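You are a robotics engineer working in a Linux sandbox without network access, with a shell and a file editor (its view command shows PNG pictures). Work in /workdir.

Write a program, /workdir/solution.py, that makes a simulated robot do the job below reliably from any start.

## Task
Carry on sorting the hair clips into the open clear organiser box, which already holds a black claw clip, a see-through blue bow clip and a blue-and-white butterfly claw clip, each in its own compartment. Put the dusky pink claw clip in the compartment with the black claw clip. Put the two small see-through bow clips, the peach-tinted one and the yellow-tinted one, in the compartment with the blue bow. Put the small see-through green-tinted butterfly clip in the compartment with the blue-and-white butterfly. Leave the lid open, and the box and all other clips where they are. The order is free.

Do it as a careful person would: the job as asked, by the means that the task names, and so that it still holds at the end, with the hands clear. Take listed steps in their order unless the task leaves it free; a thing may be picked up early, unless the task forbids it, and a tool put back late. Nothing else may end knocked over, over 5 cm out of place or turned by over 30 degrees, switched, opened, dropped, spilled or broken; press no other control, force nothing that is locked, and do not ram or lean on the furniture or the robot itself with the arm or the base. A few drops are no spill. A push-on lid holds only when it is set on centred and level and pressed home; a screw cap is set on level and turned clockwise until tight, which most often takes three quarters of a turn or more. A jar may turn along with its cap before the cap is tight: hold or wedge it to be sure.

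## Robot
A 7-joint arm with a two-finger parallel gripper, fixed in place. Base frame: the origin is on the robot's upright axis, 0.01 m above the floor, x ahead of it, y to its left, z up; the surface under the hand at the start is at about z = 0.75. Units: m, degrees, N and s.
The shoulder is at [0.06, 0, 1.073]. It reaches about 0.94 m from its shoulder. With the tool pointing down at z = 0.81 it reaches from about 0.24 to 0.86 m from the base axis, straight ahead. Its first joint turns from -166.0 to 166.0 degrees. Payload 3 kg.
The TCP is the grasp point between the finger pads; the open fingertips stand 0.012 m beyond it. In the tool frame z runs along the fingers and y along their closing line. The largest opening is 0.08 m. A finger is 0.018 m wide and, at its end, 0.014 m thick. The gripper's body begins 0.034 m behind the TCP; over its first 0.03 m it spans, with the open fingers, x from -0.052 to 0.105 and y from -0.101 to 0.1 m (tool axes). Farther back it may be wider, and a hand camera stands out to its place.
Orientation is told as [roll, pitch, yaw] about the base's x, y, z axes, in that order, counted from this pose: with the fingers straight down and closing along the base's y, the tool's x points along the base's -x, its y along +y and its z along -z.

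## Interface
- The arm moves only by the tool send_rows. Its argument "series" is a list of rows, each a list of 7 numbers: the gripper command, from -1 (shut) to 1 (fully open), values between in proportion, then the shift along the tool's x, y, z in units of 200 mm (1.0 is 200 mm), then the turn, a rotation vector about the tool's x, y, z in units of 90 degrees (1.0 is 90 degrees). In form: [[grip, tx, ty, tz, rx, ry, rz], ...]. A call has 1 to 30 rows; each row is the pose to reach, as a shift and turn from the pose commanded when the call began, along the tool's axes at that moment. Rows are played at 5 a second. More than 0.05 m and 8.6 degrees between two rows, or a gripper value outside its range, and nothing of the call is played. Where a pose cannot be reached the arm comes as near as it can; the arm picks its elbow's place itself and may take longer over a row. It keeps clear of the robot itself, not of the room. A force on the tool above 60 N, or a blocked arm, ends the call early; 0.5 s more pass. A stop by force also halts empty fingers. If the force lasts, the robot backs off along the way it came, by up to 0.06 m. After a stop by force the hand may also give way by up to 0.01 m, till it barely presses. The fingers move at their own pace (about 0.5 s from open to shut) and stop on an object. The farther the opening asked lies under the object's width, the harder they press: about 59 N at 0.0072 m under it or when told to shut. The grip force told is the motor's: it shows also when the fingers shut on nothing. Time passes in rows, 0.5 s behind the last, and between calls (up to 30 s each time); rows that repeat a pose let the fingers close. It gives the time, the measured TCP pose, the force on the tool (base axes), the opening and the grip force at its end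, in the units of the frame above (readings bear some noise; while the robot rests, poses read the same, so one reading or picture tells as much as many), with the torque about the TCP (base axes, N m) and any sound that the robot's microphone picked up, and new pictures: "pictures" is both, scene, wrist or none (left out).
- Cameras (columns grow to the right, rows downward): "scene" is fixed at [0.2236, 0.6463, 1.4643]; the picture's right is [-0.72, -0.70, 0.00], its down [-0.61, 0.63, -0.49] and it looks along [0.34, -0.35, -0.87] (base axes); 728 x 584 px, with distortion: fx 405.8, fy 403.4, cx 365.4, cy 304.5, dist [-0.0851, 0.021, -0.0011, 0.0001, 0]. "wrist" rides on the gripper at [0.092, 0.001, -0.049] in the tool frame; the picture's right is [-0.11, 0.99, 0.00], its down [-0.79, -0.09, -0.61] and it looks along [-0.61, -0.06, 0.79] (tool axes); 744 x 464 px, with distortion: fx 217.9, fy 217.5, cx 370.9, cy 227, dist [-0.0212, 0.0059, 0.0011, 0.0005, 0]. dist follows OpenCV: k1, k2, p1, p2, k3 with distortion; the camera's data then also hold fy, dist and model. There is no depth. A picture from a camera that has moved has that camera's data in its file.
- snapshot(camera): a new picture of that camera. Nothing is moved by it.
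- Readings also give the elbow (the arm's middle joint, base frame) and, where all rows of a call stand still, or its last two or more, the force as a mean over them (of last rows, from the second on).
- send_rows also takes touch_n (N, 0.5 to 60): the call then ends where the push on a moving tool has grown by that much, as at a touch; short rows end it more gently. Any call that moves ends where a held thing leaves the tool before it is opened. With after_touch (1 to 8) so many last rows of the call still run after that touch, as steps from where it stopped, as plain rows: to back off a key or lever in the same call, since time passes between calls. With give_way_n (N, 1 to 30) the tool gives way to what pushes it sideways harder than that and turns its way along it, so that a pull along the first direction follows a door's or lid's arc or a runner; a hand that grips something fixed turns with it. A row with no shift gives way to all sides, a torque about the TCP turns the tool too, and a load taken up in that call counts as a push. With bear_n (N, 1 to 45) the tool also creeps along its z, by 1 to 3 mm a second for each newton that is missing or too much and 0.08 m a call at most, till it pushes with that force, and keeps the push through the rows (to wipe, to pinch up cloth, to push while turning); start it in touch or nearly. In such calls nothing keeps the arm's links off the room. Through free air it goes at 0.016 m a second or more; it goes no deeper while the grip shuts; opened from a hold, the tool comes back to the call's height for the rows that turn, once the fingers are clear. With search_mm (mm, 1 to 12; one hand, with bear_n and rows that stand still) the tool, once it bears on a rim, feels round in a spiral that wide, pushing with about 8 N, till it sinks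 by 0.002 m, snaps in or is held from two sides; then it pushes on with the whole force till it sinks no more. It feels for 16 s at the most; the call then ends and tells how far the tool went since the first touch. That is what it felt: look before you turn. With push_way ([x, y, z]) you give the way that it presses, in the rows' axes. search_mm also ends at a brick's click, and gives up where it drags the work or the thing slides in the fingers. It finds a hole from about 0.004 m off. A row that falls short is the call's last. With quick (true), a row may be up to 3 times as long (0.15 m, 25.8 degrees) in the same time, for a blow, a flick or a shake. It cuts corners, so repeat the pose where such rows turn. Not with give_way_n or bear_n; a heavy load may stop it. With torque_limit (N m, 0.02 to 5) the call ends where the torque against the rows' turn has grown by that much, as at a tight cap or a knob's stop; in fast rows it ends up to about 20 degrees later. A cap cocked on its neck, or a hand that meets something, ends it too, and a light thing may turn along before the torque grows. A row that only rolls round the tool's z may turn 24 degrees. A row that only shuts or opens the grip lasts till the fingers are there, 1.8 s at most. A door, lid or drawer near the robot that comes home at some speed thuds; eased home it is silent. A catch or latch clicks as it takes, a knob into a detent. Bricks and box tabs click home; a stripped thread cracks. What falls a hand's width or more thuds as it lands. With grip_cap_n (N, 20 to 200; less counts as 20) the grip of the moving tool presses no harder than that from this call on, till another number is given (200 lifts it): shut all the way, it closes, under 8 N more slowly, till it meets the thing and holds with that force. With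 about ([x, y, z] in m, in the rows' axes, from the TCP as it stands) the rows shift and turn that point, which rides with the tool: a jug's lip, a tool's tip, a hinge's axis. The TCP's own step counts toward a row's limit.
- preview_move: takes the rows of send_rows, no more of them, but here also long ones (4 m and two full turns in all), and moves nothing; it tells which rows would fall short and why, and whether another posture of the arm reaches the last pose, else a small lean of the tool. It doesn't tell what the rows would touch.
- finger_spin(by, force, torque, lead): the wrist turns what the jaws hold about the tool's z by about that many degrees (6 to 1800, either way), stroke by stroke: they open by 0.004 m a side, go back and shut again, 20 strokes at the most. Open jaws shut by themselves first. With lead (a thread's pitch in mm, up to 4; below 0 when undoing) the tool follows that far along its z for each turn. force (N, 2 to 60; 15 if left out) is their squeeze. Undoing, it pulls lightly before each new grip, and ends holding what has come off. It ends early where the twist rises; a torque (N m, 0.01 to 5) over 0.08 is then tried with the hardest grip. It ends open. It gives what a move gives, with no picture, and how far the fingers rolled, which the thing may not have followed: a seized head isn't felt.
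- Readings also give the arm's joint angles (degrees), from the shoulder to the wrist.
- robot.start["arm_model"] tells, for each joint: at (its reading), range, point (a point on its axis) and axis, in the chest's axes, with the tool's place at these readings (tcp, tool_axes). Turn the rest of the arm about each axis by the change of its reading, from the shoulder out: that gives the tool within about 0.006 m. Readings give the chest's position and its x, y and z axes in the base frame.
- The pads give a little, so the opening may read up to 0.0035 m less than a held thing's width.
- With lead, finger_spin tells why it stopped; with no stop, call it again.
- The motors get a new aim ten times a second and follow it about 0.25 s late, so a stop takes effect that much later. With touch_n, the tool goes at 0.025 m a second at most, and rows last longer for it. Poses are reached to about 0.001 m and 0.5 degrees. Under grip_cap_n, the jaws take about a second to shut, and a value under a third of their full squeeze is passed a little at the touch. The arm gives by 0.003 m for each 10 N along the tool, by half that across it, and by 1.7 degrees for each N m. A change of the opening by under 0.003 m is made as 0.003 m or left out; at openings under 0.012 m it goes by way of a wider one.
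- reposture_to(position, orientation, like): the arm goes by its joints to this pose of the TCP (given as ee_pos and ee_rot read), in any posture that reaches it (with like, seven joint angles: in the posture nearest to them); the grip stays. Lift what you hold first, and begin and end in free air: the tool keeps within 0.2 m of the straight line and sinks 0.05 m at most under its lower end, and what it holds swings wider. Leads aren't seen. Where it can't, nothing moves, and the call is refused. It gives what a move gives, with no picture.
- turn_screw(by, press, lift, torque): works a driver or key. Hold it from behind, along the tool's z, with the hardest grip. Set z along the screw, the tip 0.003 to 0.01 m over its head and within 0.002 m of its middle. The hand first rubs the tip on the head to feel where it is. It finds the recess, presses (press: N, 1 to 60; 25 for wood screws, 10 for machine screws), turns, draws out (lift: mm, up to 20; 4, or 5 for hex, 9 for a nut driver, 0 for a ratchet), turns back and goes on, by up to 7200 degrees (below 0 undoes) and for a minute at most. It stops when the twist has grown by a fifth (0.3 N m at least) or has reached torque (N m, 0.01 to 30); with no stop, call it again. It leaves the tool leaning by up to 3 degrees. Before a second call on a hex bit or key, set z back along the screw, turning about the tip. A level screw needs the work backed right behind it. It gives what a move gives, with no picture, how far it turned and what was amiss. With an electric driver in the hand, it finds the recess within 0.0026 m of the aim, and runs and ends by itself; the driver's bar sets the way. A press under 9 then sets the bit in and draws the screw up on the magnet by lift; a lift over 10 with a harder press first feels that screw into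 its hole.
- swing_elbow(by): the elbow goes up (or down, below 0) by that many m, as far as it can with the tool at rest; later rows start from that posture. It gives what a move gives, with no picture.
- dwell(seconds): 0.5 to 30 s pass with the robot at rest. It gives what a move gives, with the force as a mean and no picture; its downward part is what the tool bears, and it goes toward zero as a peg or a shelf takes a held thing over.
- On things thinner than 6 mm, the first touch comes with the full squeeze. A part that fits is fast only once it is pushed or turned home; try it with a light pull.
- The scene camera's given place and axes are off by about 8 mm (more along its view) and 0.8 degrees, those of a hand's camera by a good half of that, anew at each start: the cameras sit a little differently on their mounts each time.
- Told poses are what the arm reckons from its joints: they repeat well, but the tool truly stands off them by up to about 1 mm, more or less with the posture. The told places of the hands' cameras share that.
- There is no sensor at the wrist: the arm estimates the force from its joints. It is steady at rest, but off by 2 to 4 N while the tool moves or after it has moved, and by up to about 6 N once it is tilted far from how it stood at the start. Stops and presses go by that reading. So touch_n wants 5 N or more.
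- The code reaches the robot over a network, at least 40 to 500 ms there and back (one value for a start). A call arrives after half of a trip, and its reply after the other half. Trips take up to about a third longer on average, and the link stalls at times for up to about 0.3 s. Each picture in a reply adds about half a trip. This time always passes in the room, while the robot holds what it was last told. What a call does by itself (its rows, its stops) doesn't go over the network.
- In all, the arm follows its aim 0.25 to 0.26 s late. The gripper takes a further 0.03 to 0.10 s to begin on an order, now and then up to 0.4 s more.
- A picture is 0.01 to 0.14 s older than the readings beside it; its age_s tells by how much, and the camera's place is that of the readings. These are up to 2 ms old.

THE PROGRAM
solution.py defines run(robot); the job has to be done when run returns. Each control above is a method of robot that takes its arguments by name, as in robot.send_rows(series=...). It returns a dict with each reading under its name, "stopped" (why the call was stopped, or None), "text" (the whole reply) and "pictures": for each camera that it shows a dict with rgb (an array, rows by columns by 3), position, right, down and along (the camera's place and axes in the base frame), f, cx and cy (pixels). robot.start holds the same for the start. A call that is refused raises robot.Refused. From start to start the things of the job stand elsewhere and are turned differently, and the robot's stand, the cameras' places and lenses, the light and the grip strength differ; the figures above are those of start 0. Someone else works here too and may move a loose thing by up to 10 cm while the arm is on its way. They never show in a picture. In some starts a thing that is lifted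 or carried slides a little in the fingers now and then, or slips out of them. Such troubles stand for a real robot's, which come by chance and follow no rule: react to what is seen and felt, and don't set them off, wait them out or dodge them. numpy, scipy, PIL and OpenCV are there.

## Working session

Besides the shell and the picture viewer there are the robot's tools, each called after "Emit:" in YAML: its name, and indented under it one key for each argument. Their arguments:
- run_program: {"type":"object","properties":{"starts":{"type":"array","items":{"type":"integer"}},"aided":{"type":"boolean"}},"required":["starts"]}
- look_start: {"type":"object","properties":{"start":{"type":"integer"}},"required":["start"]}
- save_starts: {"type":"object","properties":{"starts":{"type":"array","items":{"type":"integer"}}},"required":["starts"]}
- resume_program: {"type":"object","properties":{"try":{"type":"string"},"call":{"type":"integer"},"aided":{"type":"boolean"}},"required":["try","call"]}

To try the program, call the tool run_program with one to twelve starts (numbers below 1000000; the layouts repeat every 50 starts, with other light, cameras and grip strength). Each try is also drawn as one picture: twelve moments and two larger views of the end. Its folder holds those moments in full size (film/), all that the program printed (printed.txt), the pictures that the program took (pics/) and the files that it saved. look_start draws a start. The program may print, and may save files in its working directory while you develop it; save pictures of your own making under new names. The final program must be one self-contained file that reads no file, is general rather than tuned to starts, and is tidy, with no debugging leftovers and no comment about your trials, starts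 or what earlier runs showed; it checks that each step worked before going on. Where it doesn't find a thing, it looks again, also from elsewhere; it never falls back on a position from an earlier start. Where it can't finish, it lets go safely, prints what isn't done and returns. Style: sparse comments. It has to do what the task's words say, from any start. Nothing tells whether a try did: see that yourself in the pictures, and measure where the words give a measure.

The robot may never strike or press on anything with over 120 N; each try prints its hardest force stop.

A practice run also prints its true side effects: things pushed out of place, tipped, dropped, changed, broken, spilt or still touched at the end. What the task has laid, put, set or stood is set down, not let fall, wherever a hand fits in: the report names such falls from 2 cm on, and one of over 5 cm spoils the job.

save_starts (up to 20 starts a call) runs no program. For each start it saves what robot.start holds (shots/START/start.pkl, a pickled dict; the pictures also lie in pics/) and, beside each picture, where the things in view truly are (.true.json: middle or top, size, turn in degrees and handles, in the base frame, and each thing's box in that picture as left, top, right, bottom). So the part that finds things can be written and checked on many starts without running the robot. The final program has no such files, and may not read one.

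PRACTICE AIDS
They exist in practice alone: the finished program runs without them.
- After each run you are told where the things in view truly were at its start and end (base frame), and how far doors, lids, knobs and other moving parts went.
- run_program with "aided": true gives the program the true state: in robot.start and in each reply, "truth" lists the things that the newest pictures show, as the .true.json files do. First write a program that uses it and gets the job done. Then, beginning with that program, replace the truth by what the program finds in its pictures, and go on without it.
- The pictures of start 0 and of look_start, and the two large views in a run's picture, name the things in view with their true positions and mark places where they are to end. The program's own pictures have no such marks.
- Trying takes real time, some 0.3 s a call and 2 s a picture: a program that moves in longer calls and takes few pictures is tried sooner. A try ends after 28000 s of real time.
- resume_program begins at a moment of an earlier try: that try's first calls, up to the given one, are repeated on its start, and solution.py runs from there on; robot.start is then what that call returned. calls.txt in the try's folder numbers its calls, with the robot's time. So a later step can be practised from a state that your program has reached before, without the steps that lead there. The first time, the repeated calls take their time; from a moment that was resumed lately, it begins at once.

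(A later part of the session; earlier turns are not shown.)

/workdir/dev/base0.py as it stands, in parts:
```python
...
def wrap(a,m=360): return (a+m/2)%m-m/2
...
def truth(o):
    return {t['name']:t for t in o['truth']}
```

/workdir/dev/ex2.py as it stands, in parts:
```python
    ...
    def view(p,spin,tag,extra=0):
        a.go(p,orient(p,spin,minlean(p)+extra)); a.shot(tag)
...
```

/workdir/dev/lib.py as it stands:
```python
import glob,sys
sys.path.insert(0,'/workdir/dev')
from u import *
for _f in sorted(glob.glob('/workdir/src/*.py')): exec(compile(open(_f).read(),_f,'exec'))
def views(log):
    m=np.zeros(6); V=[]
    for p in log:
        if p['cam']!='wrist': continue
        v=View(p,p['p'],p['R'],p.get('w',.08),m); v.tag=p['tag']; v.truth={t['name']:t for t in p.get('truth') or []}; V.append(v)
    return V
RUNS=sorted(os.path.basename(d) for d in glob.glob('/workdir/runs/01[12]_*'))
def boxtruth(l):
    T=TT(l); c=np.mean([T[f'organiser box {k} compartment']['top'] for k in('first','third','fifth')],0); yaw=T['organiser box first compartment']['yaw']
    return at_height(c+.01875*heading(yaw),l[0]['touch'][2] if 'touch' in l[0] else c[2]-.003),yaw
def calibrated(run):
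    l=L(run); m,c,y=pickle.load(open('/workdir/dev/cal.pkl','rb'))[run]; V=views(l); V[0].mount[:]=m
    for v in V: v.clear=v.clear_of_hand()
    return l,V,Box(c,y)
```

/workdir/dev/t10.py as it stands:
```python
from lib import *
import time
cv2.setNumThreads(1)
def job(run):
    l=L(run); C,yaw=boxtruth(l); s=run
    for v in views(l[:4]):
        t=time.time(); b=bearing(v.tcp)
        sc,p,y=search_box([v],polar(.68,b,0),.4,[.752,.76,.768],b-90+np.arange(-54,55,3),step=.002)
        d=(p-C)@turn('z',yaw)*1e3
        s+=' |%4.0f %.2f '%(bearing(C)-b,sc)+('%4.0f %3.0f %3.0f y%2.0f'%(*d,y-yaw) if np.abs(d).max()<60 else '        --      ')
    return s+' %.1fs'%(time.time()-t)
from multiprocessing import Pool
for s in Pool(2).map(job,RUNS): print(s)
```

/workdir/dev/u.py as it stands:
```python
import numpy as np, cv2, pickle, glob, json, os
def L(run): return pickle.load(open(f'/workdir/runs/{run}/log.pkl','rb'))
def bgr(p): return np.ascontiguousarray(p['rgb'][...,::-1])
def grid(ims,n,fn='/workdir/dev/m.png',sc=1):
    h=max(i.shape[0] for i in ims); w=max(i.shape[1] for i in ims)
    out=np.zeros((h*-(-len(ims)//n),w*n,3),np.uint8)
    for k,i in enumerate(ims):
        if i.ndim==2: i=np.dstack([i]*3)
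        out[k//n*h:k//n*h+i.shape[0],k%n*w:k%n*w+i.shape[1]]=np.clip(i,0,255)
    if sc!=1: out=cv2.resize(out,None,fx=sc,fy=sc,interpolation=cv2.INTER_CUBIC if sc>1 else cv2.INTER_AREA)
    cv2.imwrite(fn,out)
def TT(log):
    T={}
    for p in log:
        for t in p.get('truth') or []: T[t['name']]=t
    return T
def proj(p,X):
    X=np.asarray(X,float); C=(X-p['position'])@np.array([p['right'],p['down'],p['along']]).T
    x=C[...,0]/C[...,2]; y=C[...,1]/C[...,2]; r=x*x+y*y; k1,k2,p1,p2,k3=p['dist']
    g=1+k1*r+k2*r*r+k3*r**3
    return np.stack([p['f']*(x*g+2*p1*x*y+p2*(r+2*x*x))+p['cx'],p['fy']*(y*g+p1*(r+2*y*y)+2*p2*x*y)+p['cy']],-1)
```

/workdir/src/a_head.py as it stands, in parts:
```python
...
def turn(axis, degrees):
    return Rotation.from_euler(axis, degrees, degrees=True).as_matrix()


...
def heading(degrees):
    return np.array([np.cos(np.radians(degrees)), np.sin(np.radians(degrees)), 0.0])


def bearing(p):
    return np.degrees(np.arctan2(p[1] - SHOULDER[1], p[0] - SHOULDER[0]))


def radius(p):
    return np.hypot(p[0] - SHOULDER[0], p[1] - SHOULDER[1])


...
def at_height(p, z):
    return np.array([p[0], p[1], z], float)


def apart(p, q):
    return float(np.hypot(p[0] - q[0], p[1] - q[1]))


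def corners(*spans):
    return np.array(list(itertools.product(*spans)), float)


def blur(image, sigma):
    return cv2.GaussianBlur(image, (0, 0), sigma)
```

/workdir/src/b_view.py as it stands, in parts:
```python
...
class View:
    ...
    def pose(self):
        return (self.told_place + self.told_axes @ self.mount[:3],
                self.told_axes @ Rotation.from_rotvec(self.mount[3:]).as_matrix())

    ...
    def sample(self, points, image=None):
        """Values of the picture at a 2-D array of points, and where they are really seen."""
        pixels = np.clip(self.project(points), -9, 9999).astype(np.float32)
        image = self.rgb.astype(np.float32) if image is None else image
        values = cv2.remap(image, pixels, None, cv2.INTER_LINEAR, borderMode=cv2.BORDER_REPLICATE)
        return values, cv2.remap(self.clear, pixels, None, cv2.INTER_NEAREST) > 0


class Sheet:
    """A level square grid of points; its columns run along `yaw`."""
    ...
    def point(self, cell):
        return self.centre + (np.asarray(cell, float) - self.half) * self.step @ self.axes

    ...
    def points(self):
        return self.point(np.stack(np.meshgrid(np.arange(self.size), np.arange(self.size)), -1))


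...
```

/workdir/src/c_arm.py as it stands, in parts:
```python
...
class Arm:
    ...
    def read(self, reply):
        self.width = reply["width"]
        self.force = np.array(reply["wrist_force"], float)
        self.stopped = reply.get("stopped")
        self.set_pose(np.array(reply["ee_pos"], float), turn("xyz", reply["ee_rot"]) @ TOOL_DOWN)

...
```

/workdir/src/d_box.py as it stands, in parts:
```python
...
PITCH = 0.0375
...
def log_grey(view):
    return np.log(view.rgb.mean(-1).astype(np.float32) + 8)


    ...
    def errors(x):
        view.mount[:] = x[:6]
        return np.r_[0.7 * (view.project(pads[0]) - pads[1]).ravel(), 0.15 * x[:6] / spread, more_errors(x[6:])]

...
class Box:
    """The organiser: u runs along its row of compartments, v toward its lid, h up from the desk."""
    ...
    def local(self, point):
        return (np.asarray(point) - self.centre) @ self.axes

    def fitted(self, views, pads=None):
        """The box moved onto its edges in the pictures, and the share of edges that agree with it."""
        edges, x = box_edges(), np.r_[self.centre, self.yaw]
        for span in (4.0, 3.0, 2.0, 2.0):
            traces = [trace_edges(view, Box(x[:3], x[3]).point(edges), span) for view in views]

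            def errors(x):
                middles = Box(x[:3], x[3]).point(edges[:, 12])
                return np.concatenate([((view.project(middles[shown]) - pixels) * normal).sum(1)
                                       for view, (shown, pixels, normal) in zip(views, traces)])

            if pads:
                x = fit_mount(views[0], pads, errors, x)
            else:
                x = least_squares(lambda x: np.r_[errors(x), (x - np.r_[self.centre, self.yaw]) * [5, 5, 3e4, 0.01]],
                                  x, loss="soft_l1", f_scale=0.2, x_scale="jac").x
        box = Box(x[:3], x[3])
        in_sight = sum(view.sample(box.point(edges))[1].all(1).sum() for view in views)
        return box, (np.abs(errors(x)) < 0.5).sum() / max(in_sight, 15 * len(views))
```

```bash
cd /workdir && python3 - <<'EOF'
s=open('src/d_box.py').read()
s=s.replace('''    def fitted(self, views, pads=None):''','''    def fitted(self, views, pads=None, height_known=True):''')
s=s.replace('''                x = least_squares(lambda x: np.r_[errors(x), (x - np.r_[self.centre, self.yaw]) * [5, 5, 3e4, 0.01]],
                                  x, loss="soft_l1", f_scale=0.2, x_scale="jac").x
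''','''                unit = np.array([0.001, 0.001, 0.0 if height_known else 0.001, 0.5])
                x = x + unit * least_squares(lambda step: np.r_[errors(x + unit * step), 0.01 * step],
                                             np.zeros(4), loss="cauchy", f_scale=0.2 * span).x
''')
open('src/d_box.py','w').write(s)
s=open('dev/t10.py').read()
s=s.replace("d=(p-C)@","F=[Box(p+k*PITCH*heading(y),y).fitted([v],None,False) for k in(-1,0,1)]; bb,q=max(F,key=lambda f:f[1]); p=bb.centre; y=bb.yaw\n        d=(p-C)@").replace("' |%4.0f %.2f '%(bearing(C)-b,sc)","' |%4.0f %.2f q%.2f'%(bearing(C)-b,sc,q)")
open('dev/t10.py','w').write(s)
EOF
cd dev; python3 t10.py; python3 t11.py | cut -c1-100
```

```text
011_start13 | -63 0.19 q0.03        --       | -28 0.28 q0.67   7 -22   4 y-0 |   7 0.35 q0.62   6  -2   2 y-0 |  42 0.20 q0.28        --       2.6s
011_start19 | -85 0.20 q0.16        --       | -50 0.17 q0.04        --       | -15 0.38 q0.97   1   2  -5 y 0 |  20 0.31 q0.47        --       2.4s
012_start0 | -74 0.19 q0.06        --       | -39 0.28 q0.75  40   9  -3 y 1 |  -4 0.34 q0.88   9   7  -7 y 1 |  31 0.23 q0.22        --       2.4s
012_start12 |  65 0.17 q0.19        --       |  30 0.25 q0.81  -1  -7   4 y-1 |  -5 0.35 q0.81   1  -6   3 y 0 | -40 0.19 q0.36        --       2.3s
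012_start14 | -87 0.23 q0.16        --       | -52 0.19 q0.04        --       | -17 0.51 q0.81  -0   3  -2 y 0 |  18 0.44 q0.25  40   4  -0 y 0 2.4s
012_start15 | -36 0.25 q0.22        --       |  -1 0.46 q0.75  -1   8  -8 y-0 |  34 0.24 q0.50        --       |  69 0.22 q0.22        --       2.5s
012_start18 |  44 0.25 q0.19        --       |   9 0.22 q1.00  -2  -8   0 y-1 | -26 0.31 q0.77   3  -6  -2 y 0 | -61 0.25 q0.25        --       2.3s
012_start21 |  53 0.21 q0.19        --       |  18 0.37 q0.20 -28  -7  13 y-1 | -17 0.43 q0.67   2   1   5 y-0 | -52 0.19 q0.04        --       2.3s
012_start22 | -40 0.20 q0.28        --       |  -4 0.43 q0.81   3  -3   1 y-0 |  31 0.27 q0.57   0  -1  -1 y-1 |  65 0.24 q0.28        --       2.3s
012_start25 | -54 0.19 q0.00        --       | -19 0.29 q0.65   2  -9   9 y 1 |  16 0.37 q0.59   2  -7   6 y 1 |  51 0.20 q0.26        --       2.4s
012_start26 | -80 0.21 q0.09        --       | -45 0.25 q0.24        --       | -10 0.42 q0.78   5  -4  -2 y-1 |  25 0.36 q0.81   3  -4  -2 y-0 2.4s
012_start28 | -62 0.19 q0.03        --       | -27 0.29 q0.59  41  -5   5 y-1 |   8 0.44 q0.94   4   2   6 y-1 |  42 0.20 q0.21        --       2.3s
012_start4 | -80 0.23 q0.16        --       | -45 0.19 q0.28        --       | -10 0.52 q0.91  -1   0  -5 y 0 |  25 0.34 q0.59  -1   1  -7 y-0 2.2s
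012_start7 | -88 0.28 q0.09        --       | -53 0.21 q0.19        --       | -18 0.47 q0.94   5   3  -8 y 0 |  17 0.44 q0.88   6  -2  -8 y 0 2.2s
011_start13 0.35 [-0.6  0.4  1.5] 0.4 [69 82 71] single [0.1 0.4 0.2 0.1] | q0.82 [-0.   0.2 -0.2] -
011_start19 0.33 [ 1.1 -1.3  2.1] 0.4 [70 86 76] single [0.1 2.4 0.1 2.5] | q0.86 [ 1.3 -0.1  0.1] -
012_start0 0.28 [ 0.9 -0.8 -0.7] 0.4 [70 86 75] single [0.1 0.1 0.1 0.3] | q0.86 [ 0.2 -0.2 -0.6] 0.
012_start12 0.22 [37.1 -1.1 -1.4] 0.4 [73 64 61] single [0.6 0.3 0.  0.4] | q0.72 [-0.3 -0.5  0.3] 0
012_start14 0.38 [36.2 -0.8  0.5] 0.4 [85 66 57] single [0.1 2.8 0.1 0.2] | q0.83 [-0.5 -0.3 -0.6] 0
012_start15 0.41 [ 0.3 -1.2  0.5] 0.4 [71 89 74] single [0.  0.2 0.2 0.4] | q0.89 [ 0.3 -0.6  0.4] -
012_start18 0.27 [ 0.6 -0.1  1.6] -1.1 [80 90 76] single [0.1 0.5 0.2 0.2] | q0.90 [ 0.4  0.2 -0.3] 
012_start21 0.33 [ 0.1 -1.1 -0.4] 0.4 [69 80 72] single [0.2 3.1 0.1 0.1] | q0.81 [-0.1 -0.4 -0.6] -
012_start22 0.29 [ 1.4 -0.2 -2.3] -1.1 [63 70 68] single [0.2 1.6 0.5 0.5] | q0.73 [ 1.1  0.5 -1.2] 
012_start25 0.31 [36.9 -0.5  1. ] 0.4 [78 70 62] single [0.1 0.4 0.2 0.2] | q0.80 [-0.2 -0.6 -0.3] 0
012_start26 0.37 [ 0.3 -0.7 -1.2] -1.1 [67 74 73] single [0.2 1.3 0.2 1.3] | q0.75 [-0.1  0.4 -0.8] 
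012_start28 0.36 [-0.2 -0.5 -0.1] -1.1 [71 82 70] single [0.2 2.1 0.1 0.2] | q0.81 [ 0.7  0.2 -0.6] 
012_start4 0.32 [-1.9 -0.9  1.9] 0.4 [69 83 74] single [0.1 3.2 0.1 0.1] | q0.84 [-1.3  0.6 -0.4] -0
012_start7 0.33 [37.5 -0.8 -1.6] 0.4 [86 77 63] single [0.1 2.  0.1 0.3] | q0.88 [ 0.3 -0.6 -1. ] -0
```

```bash
cd /workdir/dev && cat > t13.py <<'EOF'
from lib import *
N=['peach bow','yellow bow','green butterfly','pink claw','clear shell','silver bow']
rows={(n,k):[] for n in N for k in(0,-1)}
for run in RUNS:
    l,V,b=calibrated(run)
    for n in N:
        W=[v for v in V if v.tag==n]
        for k in (0,-1):
            v=W[k]; t=v.truth.get(n+' hair clip') or TT(l)[n+' hair clip']
            sh=Sheet(at_height(t['centre'],b.centre[2]+(.015 if 'claw' in n else .0095)),.026,.0004,t['yaw']); f,s=v.sample(sh.points())
            rows[n,k].append((f*150/np.median(np.r_[f[0],f[-1],f[:,0],f[:,-1]],0))[...,::-1]*(.5+.5*s[...,None]))
    print(run,[TT(l)[n+' hair clip']['size'] for n in N[:4]])
grid(sum(list(rows.values())[:-1],[]),len(RUNS))
EOF
python3 t13.py | head -5
```

```text
011_start13 [[0.03, 0.026, 0.01], [0.033, 0.025, 0.01], [0.032, 0.022, 0.01], [0.037, 0.016, 0.032]]
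011_start19 [[0.03, 0.026, 0.01], [0.033, 0.025, 0.01], [0.032, 0.022, 0.01], [0.037, 0.016, 0.032]]
012_start0 [[0.03, 0.026, 0.01], [0.033, 0.025, 0.01], [0.032, 0.022, 0.01], [0.037, 0.016, 0.032]]
012_start12 [[0.03, 0.026, 0.01], [0.033, 0.025, 0.01], [0.032, 0.022, 0.01], [0.037, 0.016, 0.032]]
012_start14 [[0.03, 0.026, 0.01], [0.033, 0.025, 0.01], [0.032, 0.022, 0.01], [0.037, 0.016, 0.032]]
```

View /workdir/dev/m.png

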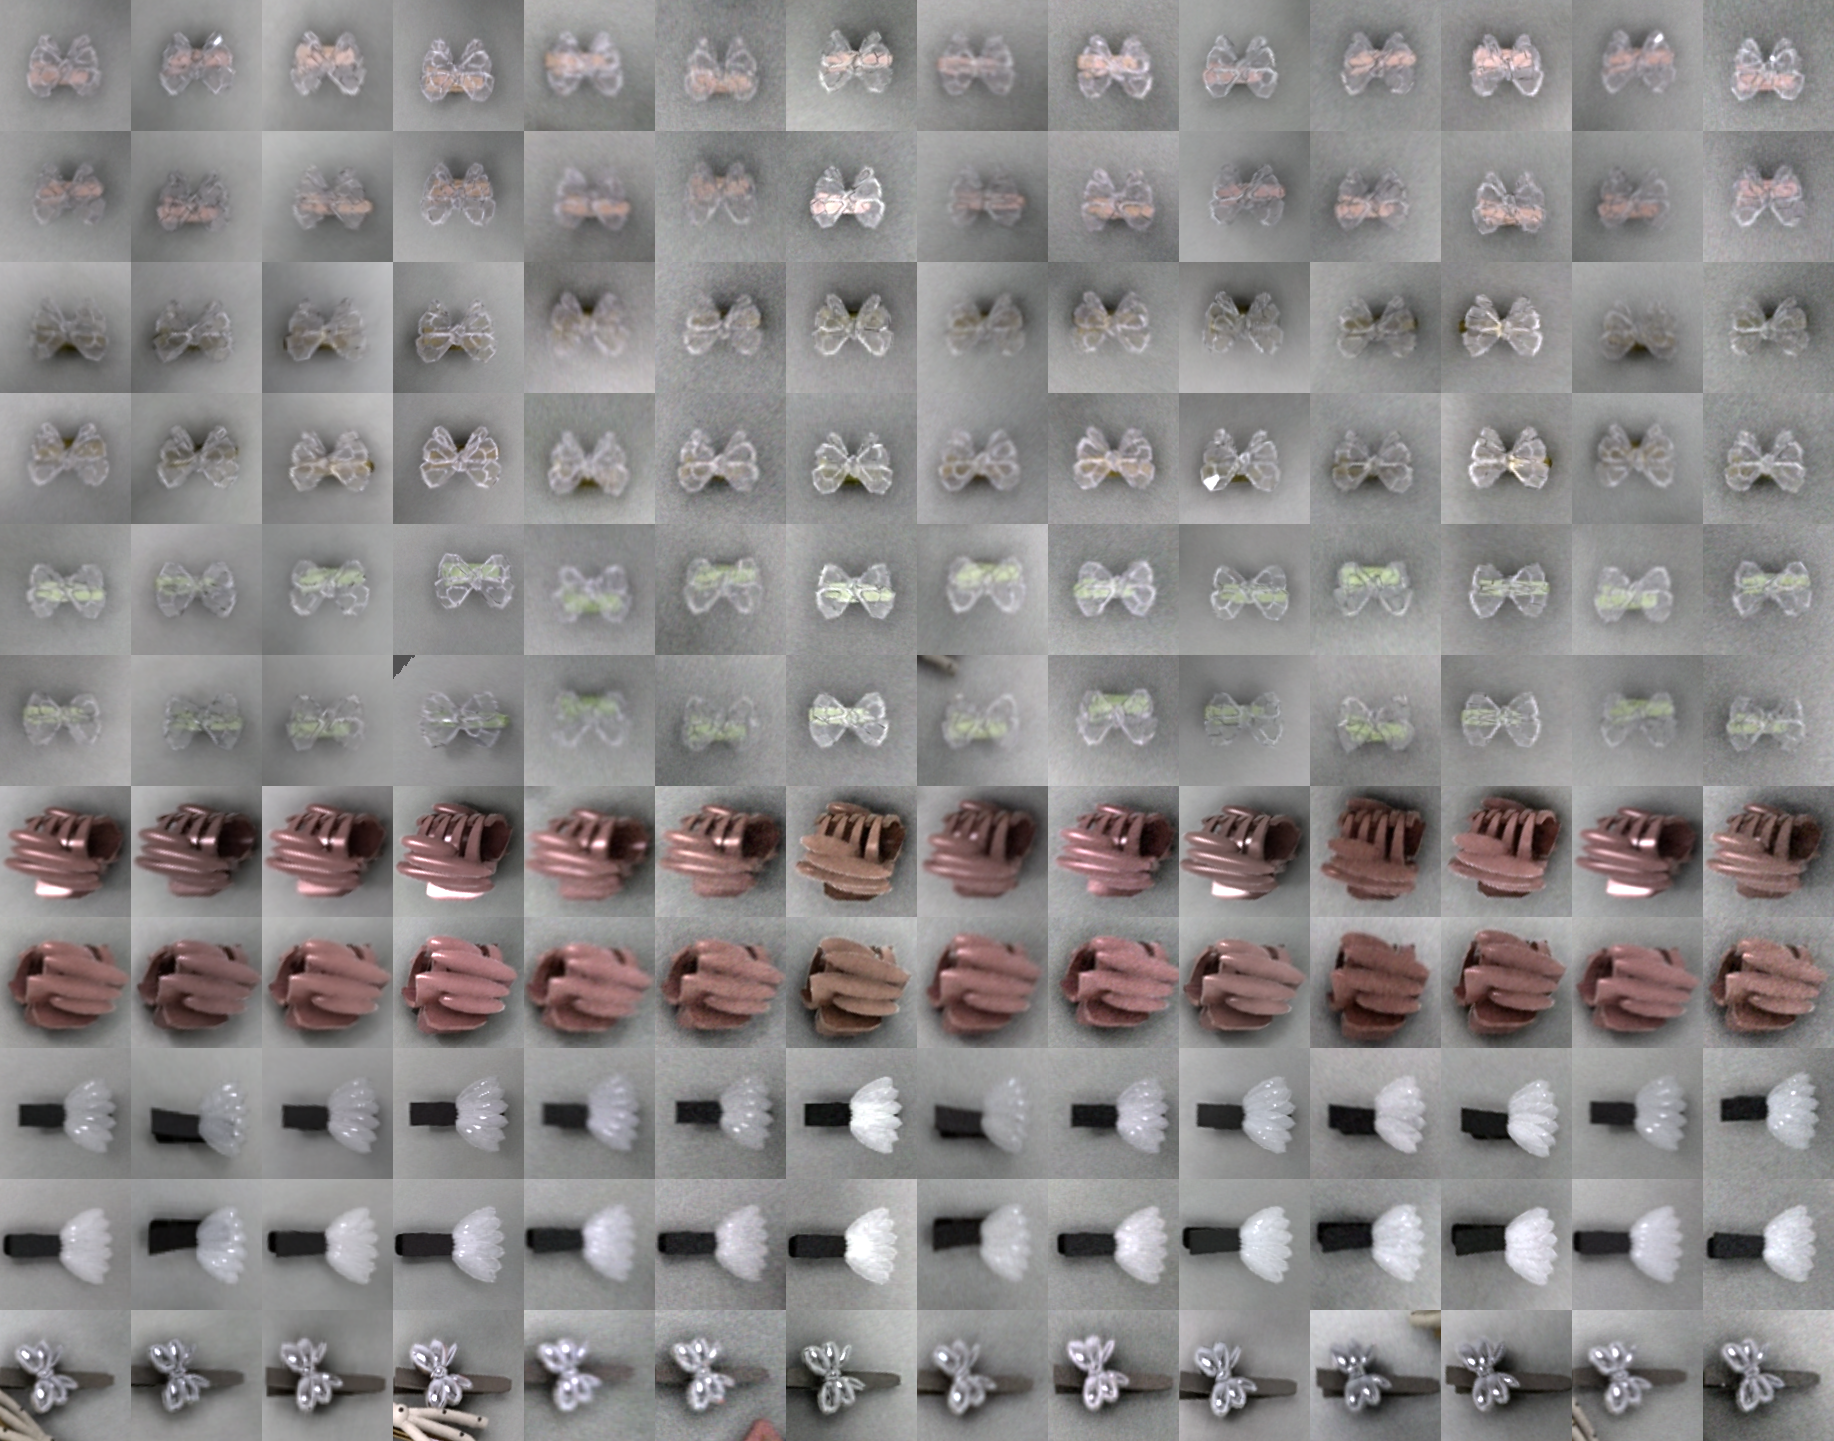

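```bash
cd /workdir/dev && cat > t14.py <<'EOF'
from lib import *
N=['peach bow','yellow bow','green butterfly']
D={n:[] for n in N}
for run in RUNS:
    l,V,b=calibrated(run)
    for n in N:
        for v in [v for v in V if v.tag==n]:
            t=v.truth.get(n+' hair clip') or TT(l)[n+' hair clip']; D[n].append((v,np.array(t['centre']),t['yaw'],b.centre[2]))
ims=[];out={}
for n in N:
    def crop(d,h,o=np.zeros(3)):
        v,c,y,z=d; f=v.sample(Sheet(at_height(c+o,z+h),.02,.0002,y).points(),log_grey(v))[0]; f=blur(f,1.5)-blur(f,9); return np.clip(f/f.std(),-3,3)
    print(n,[(h,round(float(np.mean([(crop(a,h)*crop(b,h)).mean() for a,b in zip(D[n][::2],D[n][1::2])])),2)) for h in (.006,.007,.008,.009,.01,.011)])
    F=[crop(a,.009)+crop(b,.009) for a,b in zip(D[n][::2],D[n][1::2])]; M=np.mean(F,0)
    for it in range(4):
        M=(M+M[:,::-1])/2; G=[]
        for f in F:
            r=cv2.matchTemplate(np.pad(f,12),M,cv2.TM_CCORR); i,j=np.unravel_index(r.argmax(),r.shape); G.append(np.pad(f,12)[i:i+201,j:j+201])
        M=np.mean(G,0)
    out[n]=M
    im=np.dstack([cv2.resize(128+M*28,None,fx=3,fy=3,interpolation=cv2.INTER_CUBIC)]*3)
    for k in range(-15,16,5):
        for m in range(-15,16,5): cv2.circle(im,(301+15*k,301+15*m),2,(0,0,255),-1)
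    ims.append(im)
grid(ims,3); pickle.dump(out,open('means.pkl','wb'))
EOF
python3 t14.py
```

```text
peach bow [(0.006, 0.04), (0.007, 0.16), (0.008, 0.21), (0.009, 0.08), (0.01, 0.01), (0.011, 0.02)]
yellow bow [(0.006, -0.01), (0.007, 0.18), (0.008, 0.31), (0.009, 0.11), (0.01, -0.02), (0.011, 0.04)]
green butterfly [(0.006, -0.03), (0.007, 0.1), (0.008, 0.22), (0.009, 0.11), (0.01, 0.02), (0.011, 0.01)]
```

View /workdir/dev/m.png

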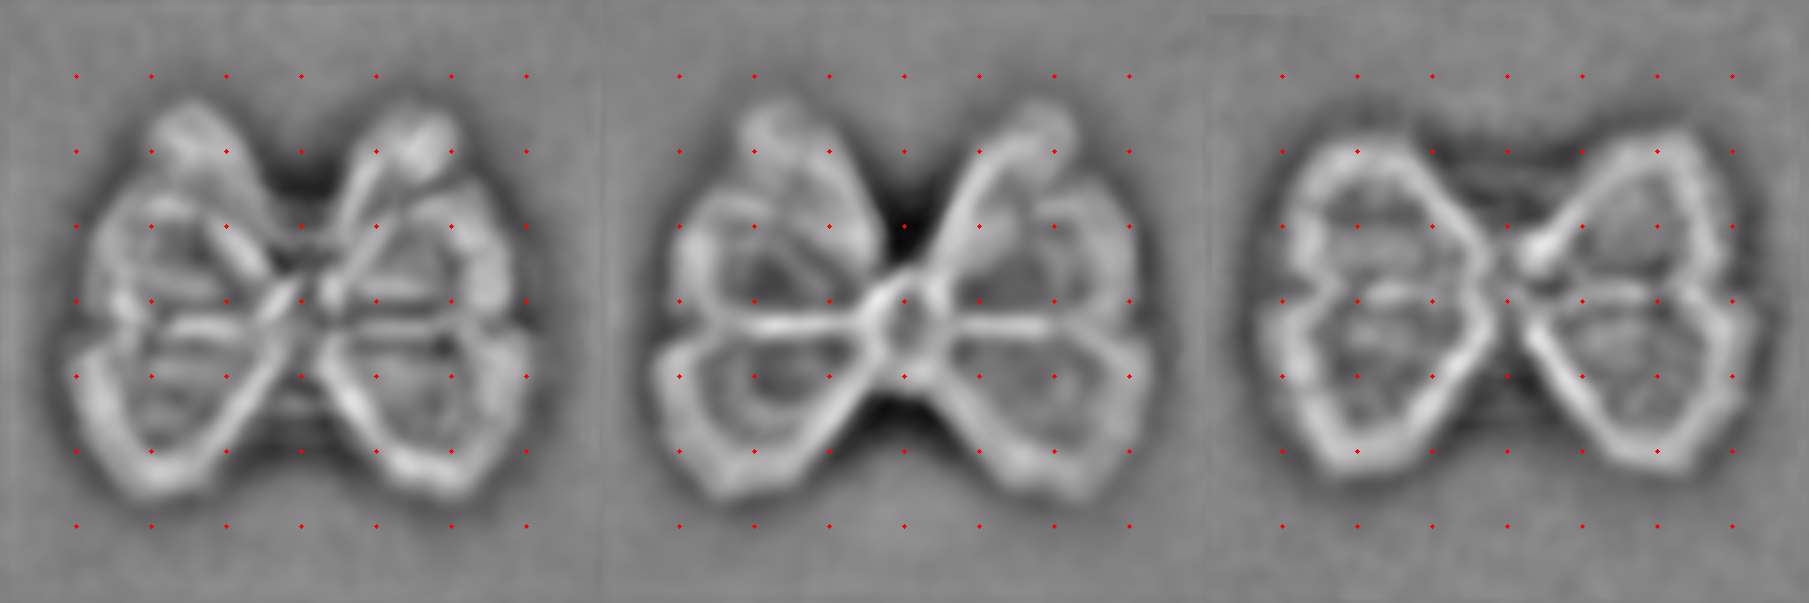

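```bash
cd /workdir/dev && cat > t15.py <<'EOF'
from lib import *
N=['peach bow','yellow bow','green butterfly','pink claw']
rows={(n,k):[] for n in N for k in(0,1)}
for run in RUNS:
    l,V,b=calibrated(run); T=TT(l[:13])
    for n in N:
        t=T[n+' hair clip']; c=np.array(t['centre'])
        W=sorted([v for v in V if v.tag=='survey'],key=lambda v:np.linalg.norm(v.pose()[0]-c)+1-v.sample(Sheet(c,.02,.004).points())[1].all())
        for k in (0,1):
            v=W[k]
            sh=Sheet(at_height(c,b.centre[2]+(.015 if 'claw' in n else .008)),.039,.0006,t['yaw']); f,s=v.sample(sh.points())
            im=np.ascontiguousarray((f*150/np.median(np.r_[f[0],f[-1],f[:,0],f[:,-1]],0))[...,::-1]*(.5+.5*s[...,None])); cv2.putText(im,'%.2f'%np.linalg.norm(v.pose()[0]-c),(2,12),0,.4,(0,0,255))
            rows[n,k].append(im)
grid(sum(list(rows.values())[:-1],[]),len(RUNS))
EOF
python3 t15.py | head -5
```

```text
(no output)
```

View /workdir/dev/m.png

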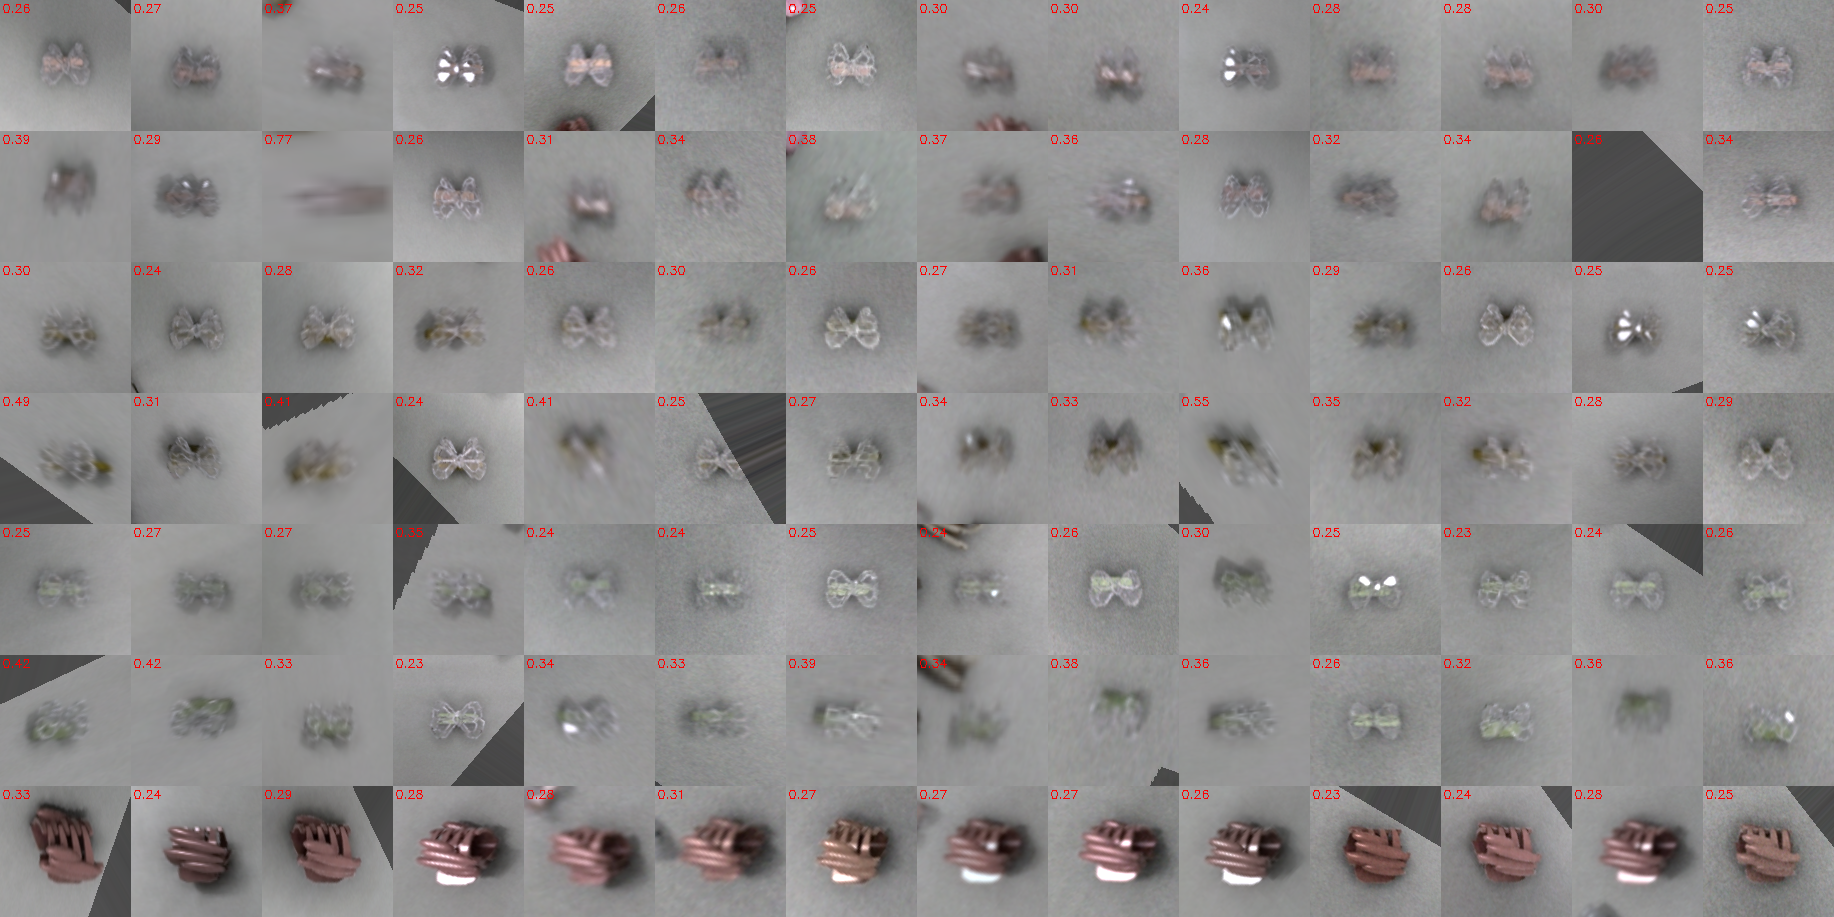

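```bash
cd /workdir && cat > src/e_clips.py <<'EOF'

# ---------------------------------------------------------------- the clips

WING_HEIGHT = 0.008
# One wing's bright edge line in mm, from the knot outward; the other wing is its mirror image.
WINGS = {
    "peach bow": [(3, 1.7), (11, 1.7), (12.7, -1), (12.3, -4), (10.5, -7), (8, -7.3), (9, -10.7), (7.3, -12),
                  (4.3, -8.7), (2, -1), (2, 3.5), (6.5, 10.5), (10.3, 11.6), (13.5, 7), (13.7, 3.3), (11, 1.7)],
    "yellow bow": [(3, 1.7), (12, 1.7), (14, -1), (14, -4.3), (12, -6.7), (9.3, -6.7), (10, -11), (8, -11.7),
                   (4.7, -8.5), (2, -1), (2, 4.7), (7.3, 10.7), (11.7, 11.7), (15, 7.3), (15.2, 3.7), (12, 1.7)],
    "green butterfly": [(3, -0.6), (12, -0.6), (13.3, -3.5), (12.3, -8), (11, -9.7), (7.5, -9.3), (2, -3.3),
                        (1.7, 1.7), (7.3, 9.3), (11.3, 10.2), (14, 5), (14.7, 1.5), (12, -0.6)],
}
CLAW = "pink claw"


class Patch:
    """A picture laid flat on a sheet, and how it differs from the bare desk around."""

    def __init__(self, view, sheet):
        flat, self.seen = view.sample(sheet.points())
        mm = 0.001 / sheet.step
        self.desk = np.log(cv2.medianBlur(flat.astype(np.uint8), min(int(100 * mm) | 1, 255)) + np.float32(8))
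        logs = np.log(flat + 8)
        fine = blur(logs, 1.2 * mm)
        self.lines = blur(logs.mean(-1), 0.4 * mm) - blur(logs.mean(-1), 2 * mm)
        self.busy = np.sqrt(blur(((fine - blur(logs, 3 * mm)) ** 2).mean(-1), 2 * mm))
        red, green, blue = np.moveaxis(fine - self.desk, -1, 0)
        self.light, self.red, self.blue = (red + green + blue) / 3, red - green, blue - (red + green) / 2


def spots(view, desk):
    """Small things that lie by themselves, as (likeness, is pink and solid, place)."""
    place, axes = view.pose()
    height = place[2] - desk
    sheet = Sheet(at_height(place + 0.6 * height * axes[:, 2], desk + WING_HEIGHT), 1.5 * height, 0.0015)
    patch = Patch(view, sheet)
    lumps = blur(np.minimum(patch.busy, 0.04), 6)
    peaks = (lumps == ndimage.maximum_filter(lumps, 11)) & (lumps > 0.006)
    pink = blur(np.float32(patch.red > 0.17), 7)
    peaks = (peaks & (pink < 0.3)) | ((pink == ndimage.maximum_filter(pink, 11)) & (pink > 0.55))
    offsets = corners(*[range(-24, 25)] * 2).astype(int)
    span = np.hypot(*offsets.T) * sheet.step
    found = []
    for cell in np.argwhere(peaks[24:-24, 24:-24]) + 24:
        solid = pink[tuple(cell)] > 0.55
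        core = tuple((cell + offsets[span < 0.014]).T)
        ring = tuple((cell + offsets[np.abs(span - (0.034 if solid else 0.028)) < 0.002]).T)
        if not patch.seen[core].all() or patch.seen[ring].mean() < 0.6:
            continue
        if solid:
            likeness = pink[tuple(cell)] - 3 * (patch.red[ring] > 0.17).mean() - (patch.light[ring] < -0.5).mean()
        else:
            likeness = 1 - np.percentile(patch.busy[ring], 70) / min(np.median(patch.busy[core]), 0.02)
            likeness -= 3 * (patch.light[core] < -0.55).mean()
        found.append((likeness, solid, sheet.point(cell[::-1])))
    return found


def wing_pattern(name, yaw, step):
    sheet = Sheet(np.zeros(3), 0.022, step / 4)
    pattern = np.zeros((sheet.size,) * 2, np.float32)
    for side in (-1, 1):
        wing = np.array(WINGS[name]) * [0.001 * side, 0.001] @ [heading(yaw), heading(yaw + 90)]
        cells = [np.round(sheet.cell(wing)).astype(np.int32)]
        cv2.fillPoly(pattern, cells, 0.4)
        cv2.polylines(pattern, cells, False, 1.0, int(0.0018 / sheet.step))
    return (blur(pattern, 0.0005 / sheet.step) - blur(pattern, 0.002 / sheet.step))[::4, ::4].copy()


def match_wings(views, guess, heights, names=WINGS, half=0.05):
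    """The see-through clip whose edge lines fit best, as (likeness, name, middle, yaw)."""
    best = (-1.0, None, None, None)
    patterns = {(name, yaw): wing_pattern(name, yaw, 0.0005) for name in names for yaw in range(0, 360, 4)}
    for z in heights:
        sheet = Sheet(at_height(guess, z), half, 0.0005)
        patches = [Patch(view, sheet) for view in views]
        lines = sum(np.tanh(patch.lines / 0.08) * patch.seen for patch in patches)
        for (name, yaw), pattern in patterns.items():
            _, likeness, _, cell = cv2.minMaxLoc(cv2.matchTemplate(lines, pattern, cv2.TM_CCORR_NORMED))
            if likeness > best[0]:
                best = (likeness, name, sheet.point(np.add(cell, len(pattern) // 2)), yaw)
    return best
EOF
cd dev && cat > t16.py <<'EOF'
from lib import *
cv2.setNumThreads(1)
def job(run):
    l,V,b=calibrated(run); T={n:t for n,t in TT(l[13:]+l[:13]).items() if 'jaw' not in n and 'centre' in t}
    S=sorted([s for v in V if v.tag=='survey' for s in spots(v,b.centre[2])],key=lambda s:-s[0]); K=[]
    for s in S:
        u=b.local(s[2])
        if radius(s[2])<1 and not(abs(u[0])<.125 and -.06<u[1]<.18) and all(apart(s[2],k[2])>.02 for k in K): K.append(s)
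    o=run[4:]
    for s in K[:8]:
        n=min(T,key=lambda n:apart(T[n]['centre'],s[2])); d=apart(T[n]['centre'],s[2])
        o+=' |%.2f%s %s'%(s[0],'*'*int(s[1]),n[:6]+' %.0f'%(d*1e3) if d<.03 else '(%.2f %.2f)'%tuple(b.local(s[2])[:2]))
    return o
from multiprocessing import Pool
for s in Pool(2).map(job,RUNS): print(s)
EOF
time python3 t16.py
cat > t17.py <<'EOF'
from lib import *
cv2.setNumThreads(1)
def job(run):
    l,V,b=calibrated(run); o='%-7s'%run[4:]
    for n in ['peach bow','yellow bow','green butterfly','clear shell','silver bow','pink bear','lilac flower']:
        W=[v for v in V if v.tag==n]; t=W[0].truth.get(n+' hair clip') or TT(l)[n+' hair clip']
        R=[match_wings(W,t['centre'],[b.centre[2]+.008],[m],.035) for m in WINGS]; r=max(R,key=lambda r:r[0])
        if n in WINGS: o+=' | '+' '.join('%.2f'%x[0] for x in R)+' %4.1f %4.1f %3.0f'%(*((r[2]-t['centre'])@turn('z',t['yaw'])*1e3)[:2],wrap(r[3]-t['yaw']))
        else: o+=' |%.2f'%r[0]
    return o
from multiprocessing import Pool
for s in Pool(2).map(job,RUNS): print(s)
EOF
time python3 t17.py
```

```text
start13 |0.83* pink c 4 |0.80 peach  4 |0.78 green  4 |0.77 (-0.41 -0.51) |0.74 (-0.32 -0.52) |0.74 (-0.55 -0.06) |0.73 (-0.23 -0.53) |0.73 (-0.47 -0.50)
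start19 |0.79* pink c 4 |0.78 green  8 |0.77 peach  3 |0.75 yellow 2 |0.75 (-0.13 -0.57) |0.75 (-0.16 -0.57) |0.73 (-0.63 -0.66) |0.73 (-0.08 -0.56)
start0 |0.84 (-0.56 -0.09) |0.83 green  7 |0.80 peach  8 |0.80* pink c 4 |0.78 (-0.31 -0.52) |0.74 yellow 13 |0.73 (-0.04 -0.53) |0.72 (-0.39 -0.52)
start12 |0.83* pink c 8 |0.80 (-0.57 -0.12) |0.79 (-0.62 -0.13) |0.78 peach  2 |0.77 green  8 |0.72 yellow 1 |0.68 (-0.29 0.18) |0.67 (-0.17 0.02)
start14 |0.80* pink c 4 |0.74 (-0.59 -0.19) |0.73 green  8 |0.68 (-0.53 -0.17) |0.67 peach  9 |0.66 yellow 10 |0.64 (-0.32 -0.58) |0.63* pink f 5
start15 |0.81* pink c 4 |0.61 green  9 |0.58* pink f 5 |0.58 (-0.58 -0.11) |0.58 peach  8 |0.49 yellow 6 |0.47 (-0.07 -0.54) |0.45 (-0.41 -0.54)
start18 |0.76* pink c 8 |0.69 (-0.57 -0.01) |0.67 green  7 |0.67 (-0.68 -0.01) |0.67 peach  1 |0.67 (-0.65 -0.01) |0.65 (-0.73 0.04) |0.60 yellow 5
start21 |0.80* pink c 4 |0.71 yellow 5 |0.67 (-0.27 -0.50) |0.67 (-0.38 -0.48) |0.67 (-0.56 -0.01) |0.66 (-0.43 -0.47) |0.65 peach  6 |0.63 green  1
start22 |0.84* pink c 6 |0.67 yellow 10 |0.65 peach  9 |0.64 green  1 |0.64 (-0.53 -0.19) |0.60* pink f 3 |0.60 (-0.04 -0.56) |0.59 (-0.24 -0.58)
start25 |0.83 peach  5 |0.82 (-0.55 -0.12) |0.81 green  9 |0.81 (-0.18 0.03) |0.76 (-0.29 -0.54) |0.76 (-0.26 -0.53) |0.75 (-0.18 0.00) |0.71 (-0.18 0.06)
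start26 |0.82* pink c 5 |0.67 green  5 |0.66 peach  6 |0.62* pink f 4 |0.59 yellow 2 |0.56 (-0.13 0.09) |0.51 (-0.13 -0.08) |0.48 (-0.14 0.12)
start28 |0.83* pink c 6 |0.74 peach  6 |0.74 (-0.57 -0.22) |0.73 (-0.54 -0.21) |0.70 green  11 |0.60* pink f 4 |0.60 yellow 5 |0.54 (-0.44 0.11)
start4 |0.82* pink c 7 |0.78 peach  11 |0.75 yellow 4 |0.73 (-0.56 0.06) |0.73 green  1 |0.71 (-0.30 -0.46) |0.71 (-0.43 -0.42) |0.69 (-0.16 0.02)
start7 |0.78* pink c 5 |0.61 (-0.53 0.09) |0.61 peach  5 |0.59 (-0.68 0.14) |0.59 (-0.61 0.11) |0.57 (-0.57 0.10) |0.56 yellow 0 |0.56 green  2
start13 | 0.49 0.36 0.38 -0.0 -0.5   2 | 0.36 0.59 0.39  0.6 -0.8   1 | 0.26 0.37 0.52 -0.2 -0.4   0 |0.25 |0.21 |0.23 |0.22
start19 | 0.32 0.28 0.26 -0.0  0.5   1 | 0.37 0.55 0.43 -0.2  0.5  -1 | 0.24 0.42 0.43  1.3  0.6   0 |0.26 |0.24 |0.22 |0.23
start0  | 0.44 0.29 0.32  0.4  0.6   3 | 0.37 0.56 0.47  0.1  0.7   1 | 0.24 0.35 0.44  0.0  0.0  -1 |0.23 |0.23 |0.21 |0.22
start12 | 0.49 0.42 0.46 -0.3  0.6   1 | 0.35 0.59 0.45 -0.1  0.5   0 | 0.25 0.31 0.41  6.6 -2.7   1 |0.23 |0.27 |0.20 |0.20
start14 | 0.52 0.46 0.50 -0.5  0.5  -2 | 0.45 0.62 0.42 -0.3  0.4   2 | 0.30 0.31 0.46  0.8  0.6  -1 |0.25 |0.29 |0.20 |0.21
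start15 | 0.53 0.40 0.46  0.4  0.3   0 | 0.41 0.67 0.47  0.0  0.0   1 | 0.25 0.32 0.47  0.5 -0.1  -2 |0.23 |0.31 |0.20 |0.21
start18 | 0.62 0.47 0.47  0.2 -0.4   2 | 0.51 0.69 0.49  0.4  0.2   0 | 0.31 0.46 0.65  0.4 -0.3   0 |0.26 |0.28 |0.22 |0.20
start21 | 0.48 0.38 0.34 -0.7  0.1   1 | 0.39 0.61 0.43 -0.1 -0.5   2 | 0.32 0.37 0.54  0.3 -0.6   0 |0.27 |0.28 |0.21 |0.20
start22 | 0.53 0.45 0.43  1.3  0.9   3 | 0.41 0.68 0.46 -0.4 -1.5   0 | 0.29 0.34 0.44  1.5 -0.6   1 |0.24 |0.27 |0.20 |0.21
start25 | 0.49 0.47 0.50 -0.2  2.0   1 | 0.42 0.61 0.40 -0.7 -0.2   1 | 0.28 0.39 0.46  1.1  0.2   1 |0.24 |0.27 |0.24 |0.21
start26 | 0.52 0.40 0.36  0.0  0.0   1 | 0.37 0.61 0.42 -0.2  0.4   1 | 0.37 0.31 0.51 -0.2  0.7  -1 |0.25 |0.24 |0.21 |0.21
start28 | 0.64 0.38 0.45  0.8  1.4   1 | 0.40 0.71 0.49 -0.5 -0.5  -1 | 0.28 0.48 0.55 -0.5  0.1   1 |0.27 |0.28 |0.22 |0.20
start4  | 0.46 0.32 0.34 -0.5 -0.5   0 | 0.44 0.58 0.44  0.0  0.0  -1 | 0.36 0.37 0.61 -0.5  0.5  -1 |0.24 |0.24 |0.19 |0.19
start7  | 0.57 0.39 0.41 -0.7  0.9   1 | 0.38 0.62 0.47 -0.5 -0.1  -1 | 0.26 0.37 0.49  0.5  0.2   0 |0.25 |0.26 |0.19 |0.19
real	0m3.192s
user	0m4.648s
sys	0m0.784s

real	1m2.279s
user	1m50.067s
sys	0m0.219s
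```

```bash
cd /workdir/dev && cat > t18.py <<'EOF'
from lib import *
cv2.setNumThreads(1)
np.set_printoptions(precision=3,suppress=True,linewidth=190)
O={}
for run in RUNS:
    l,V,b=calibrated(run)
    for n in WINGS:
        W=[v for v in V if v.tag==n]; t=W[0].truth.get(n+' hair clip') or TT(l)[n+' hair clip']
        if run=='012_start12' and 'green' in n: continue
        P=[Patch(v,Sheet(at_height(t['centre'],b.centre[2]+.003),.04,.001,t['yaw'])) for v in W]
        bar=np.s_[38:43,30:51]
        O.setdefault(n,[]).append([np.mean([getattr(p,k)[bar] for p in P]) for k in('red','blue','light')]+[np.mean([p.red[bar].mean()-(p.red[31:34,30:51].mean()+p.red[47:50,30:51].mean())/2 for p in P])])
for n,o in O.items(): print(n); print(np.array(o).T)
EOF
python3 t18.py
```

```text
peach bow
[[ 0.093  0.084  0.087  0.084  0.081  0.081  0.078  0.067  0.075  0.071  0.097  0.089  0.101  0.089]
 [-0.049 -0.032 -0.057 -0.049 -0.036 -0.054 -0.048 -0.026 -0.042 -0.021 -0.054 -0.046 -0.045 -0.032]
 [-0.047 -0.074  0.066  0.005  0.085  0.03   0.26  -0.009  0.111  0.032  0.074  0.13   0.022  0.129]
 [ 0.08   0.069  0.072  0.064  0.065  0.064  0.073  0.058  0.05   0.065  0.083  0.062  0.089  0.074]]
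yellow bow
[[ 0.042  0.027  0.043  0.046  0.037  0.034  0.01   0.033  0.056  0.014  0.028  0.038  0.04   0.015]
 [-0.082 -0.036 -0.055 -0.041 -0.036 -0.036 -0.071 -0.056 -0.066 -0.048 -0.06  -0.045 -0.07  -0.023]
 [-0.236 -0.271 -0.065 -0.067 -0.062  0.006 -0.051 -0.121  0.011 -0.142 -0.249  0.056 -0.19  -0.06 ]
 [ 0.029  0.013  0.03   0.03   0.019  0.024  0.007  0.024  0.038  0.006  0.017  0.026  0.027  0.004]]
green butterfly
[[-0.02  -0.02  -0.026 -0.041 -0.03  -0.02  -0.022 -0.017 -0.03  -0.045 -0.014 -0.028 -0.02 ]
 [-0.055 -0.039 -0.062 -0.074 -0.07  -0.055 -0.069 -0.045 -0.048 -0.105 -0.026 -0.069 -0.052]
 [ 0.045 -0.085  0.01   0.04   0.051  0.232  0.123  0.166  0.013  0.059  0.067  0.067  0.082]
 [-0.023 -0.021 -0.028 -0.042 -0.031 -0.017 -0.021 -0.021 -0.029 -0.047 -0.016 -0.029 -0.017]]
```

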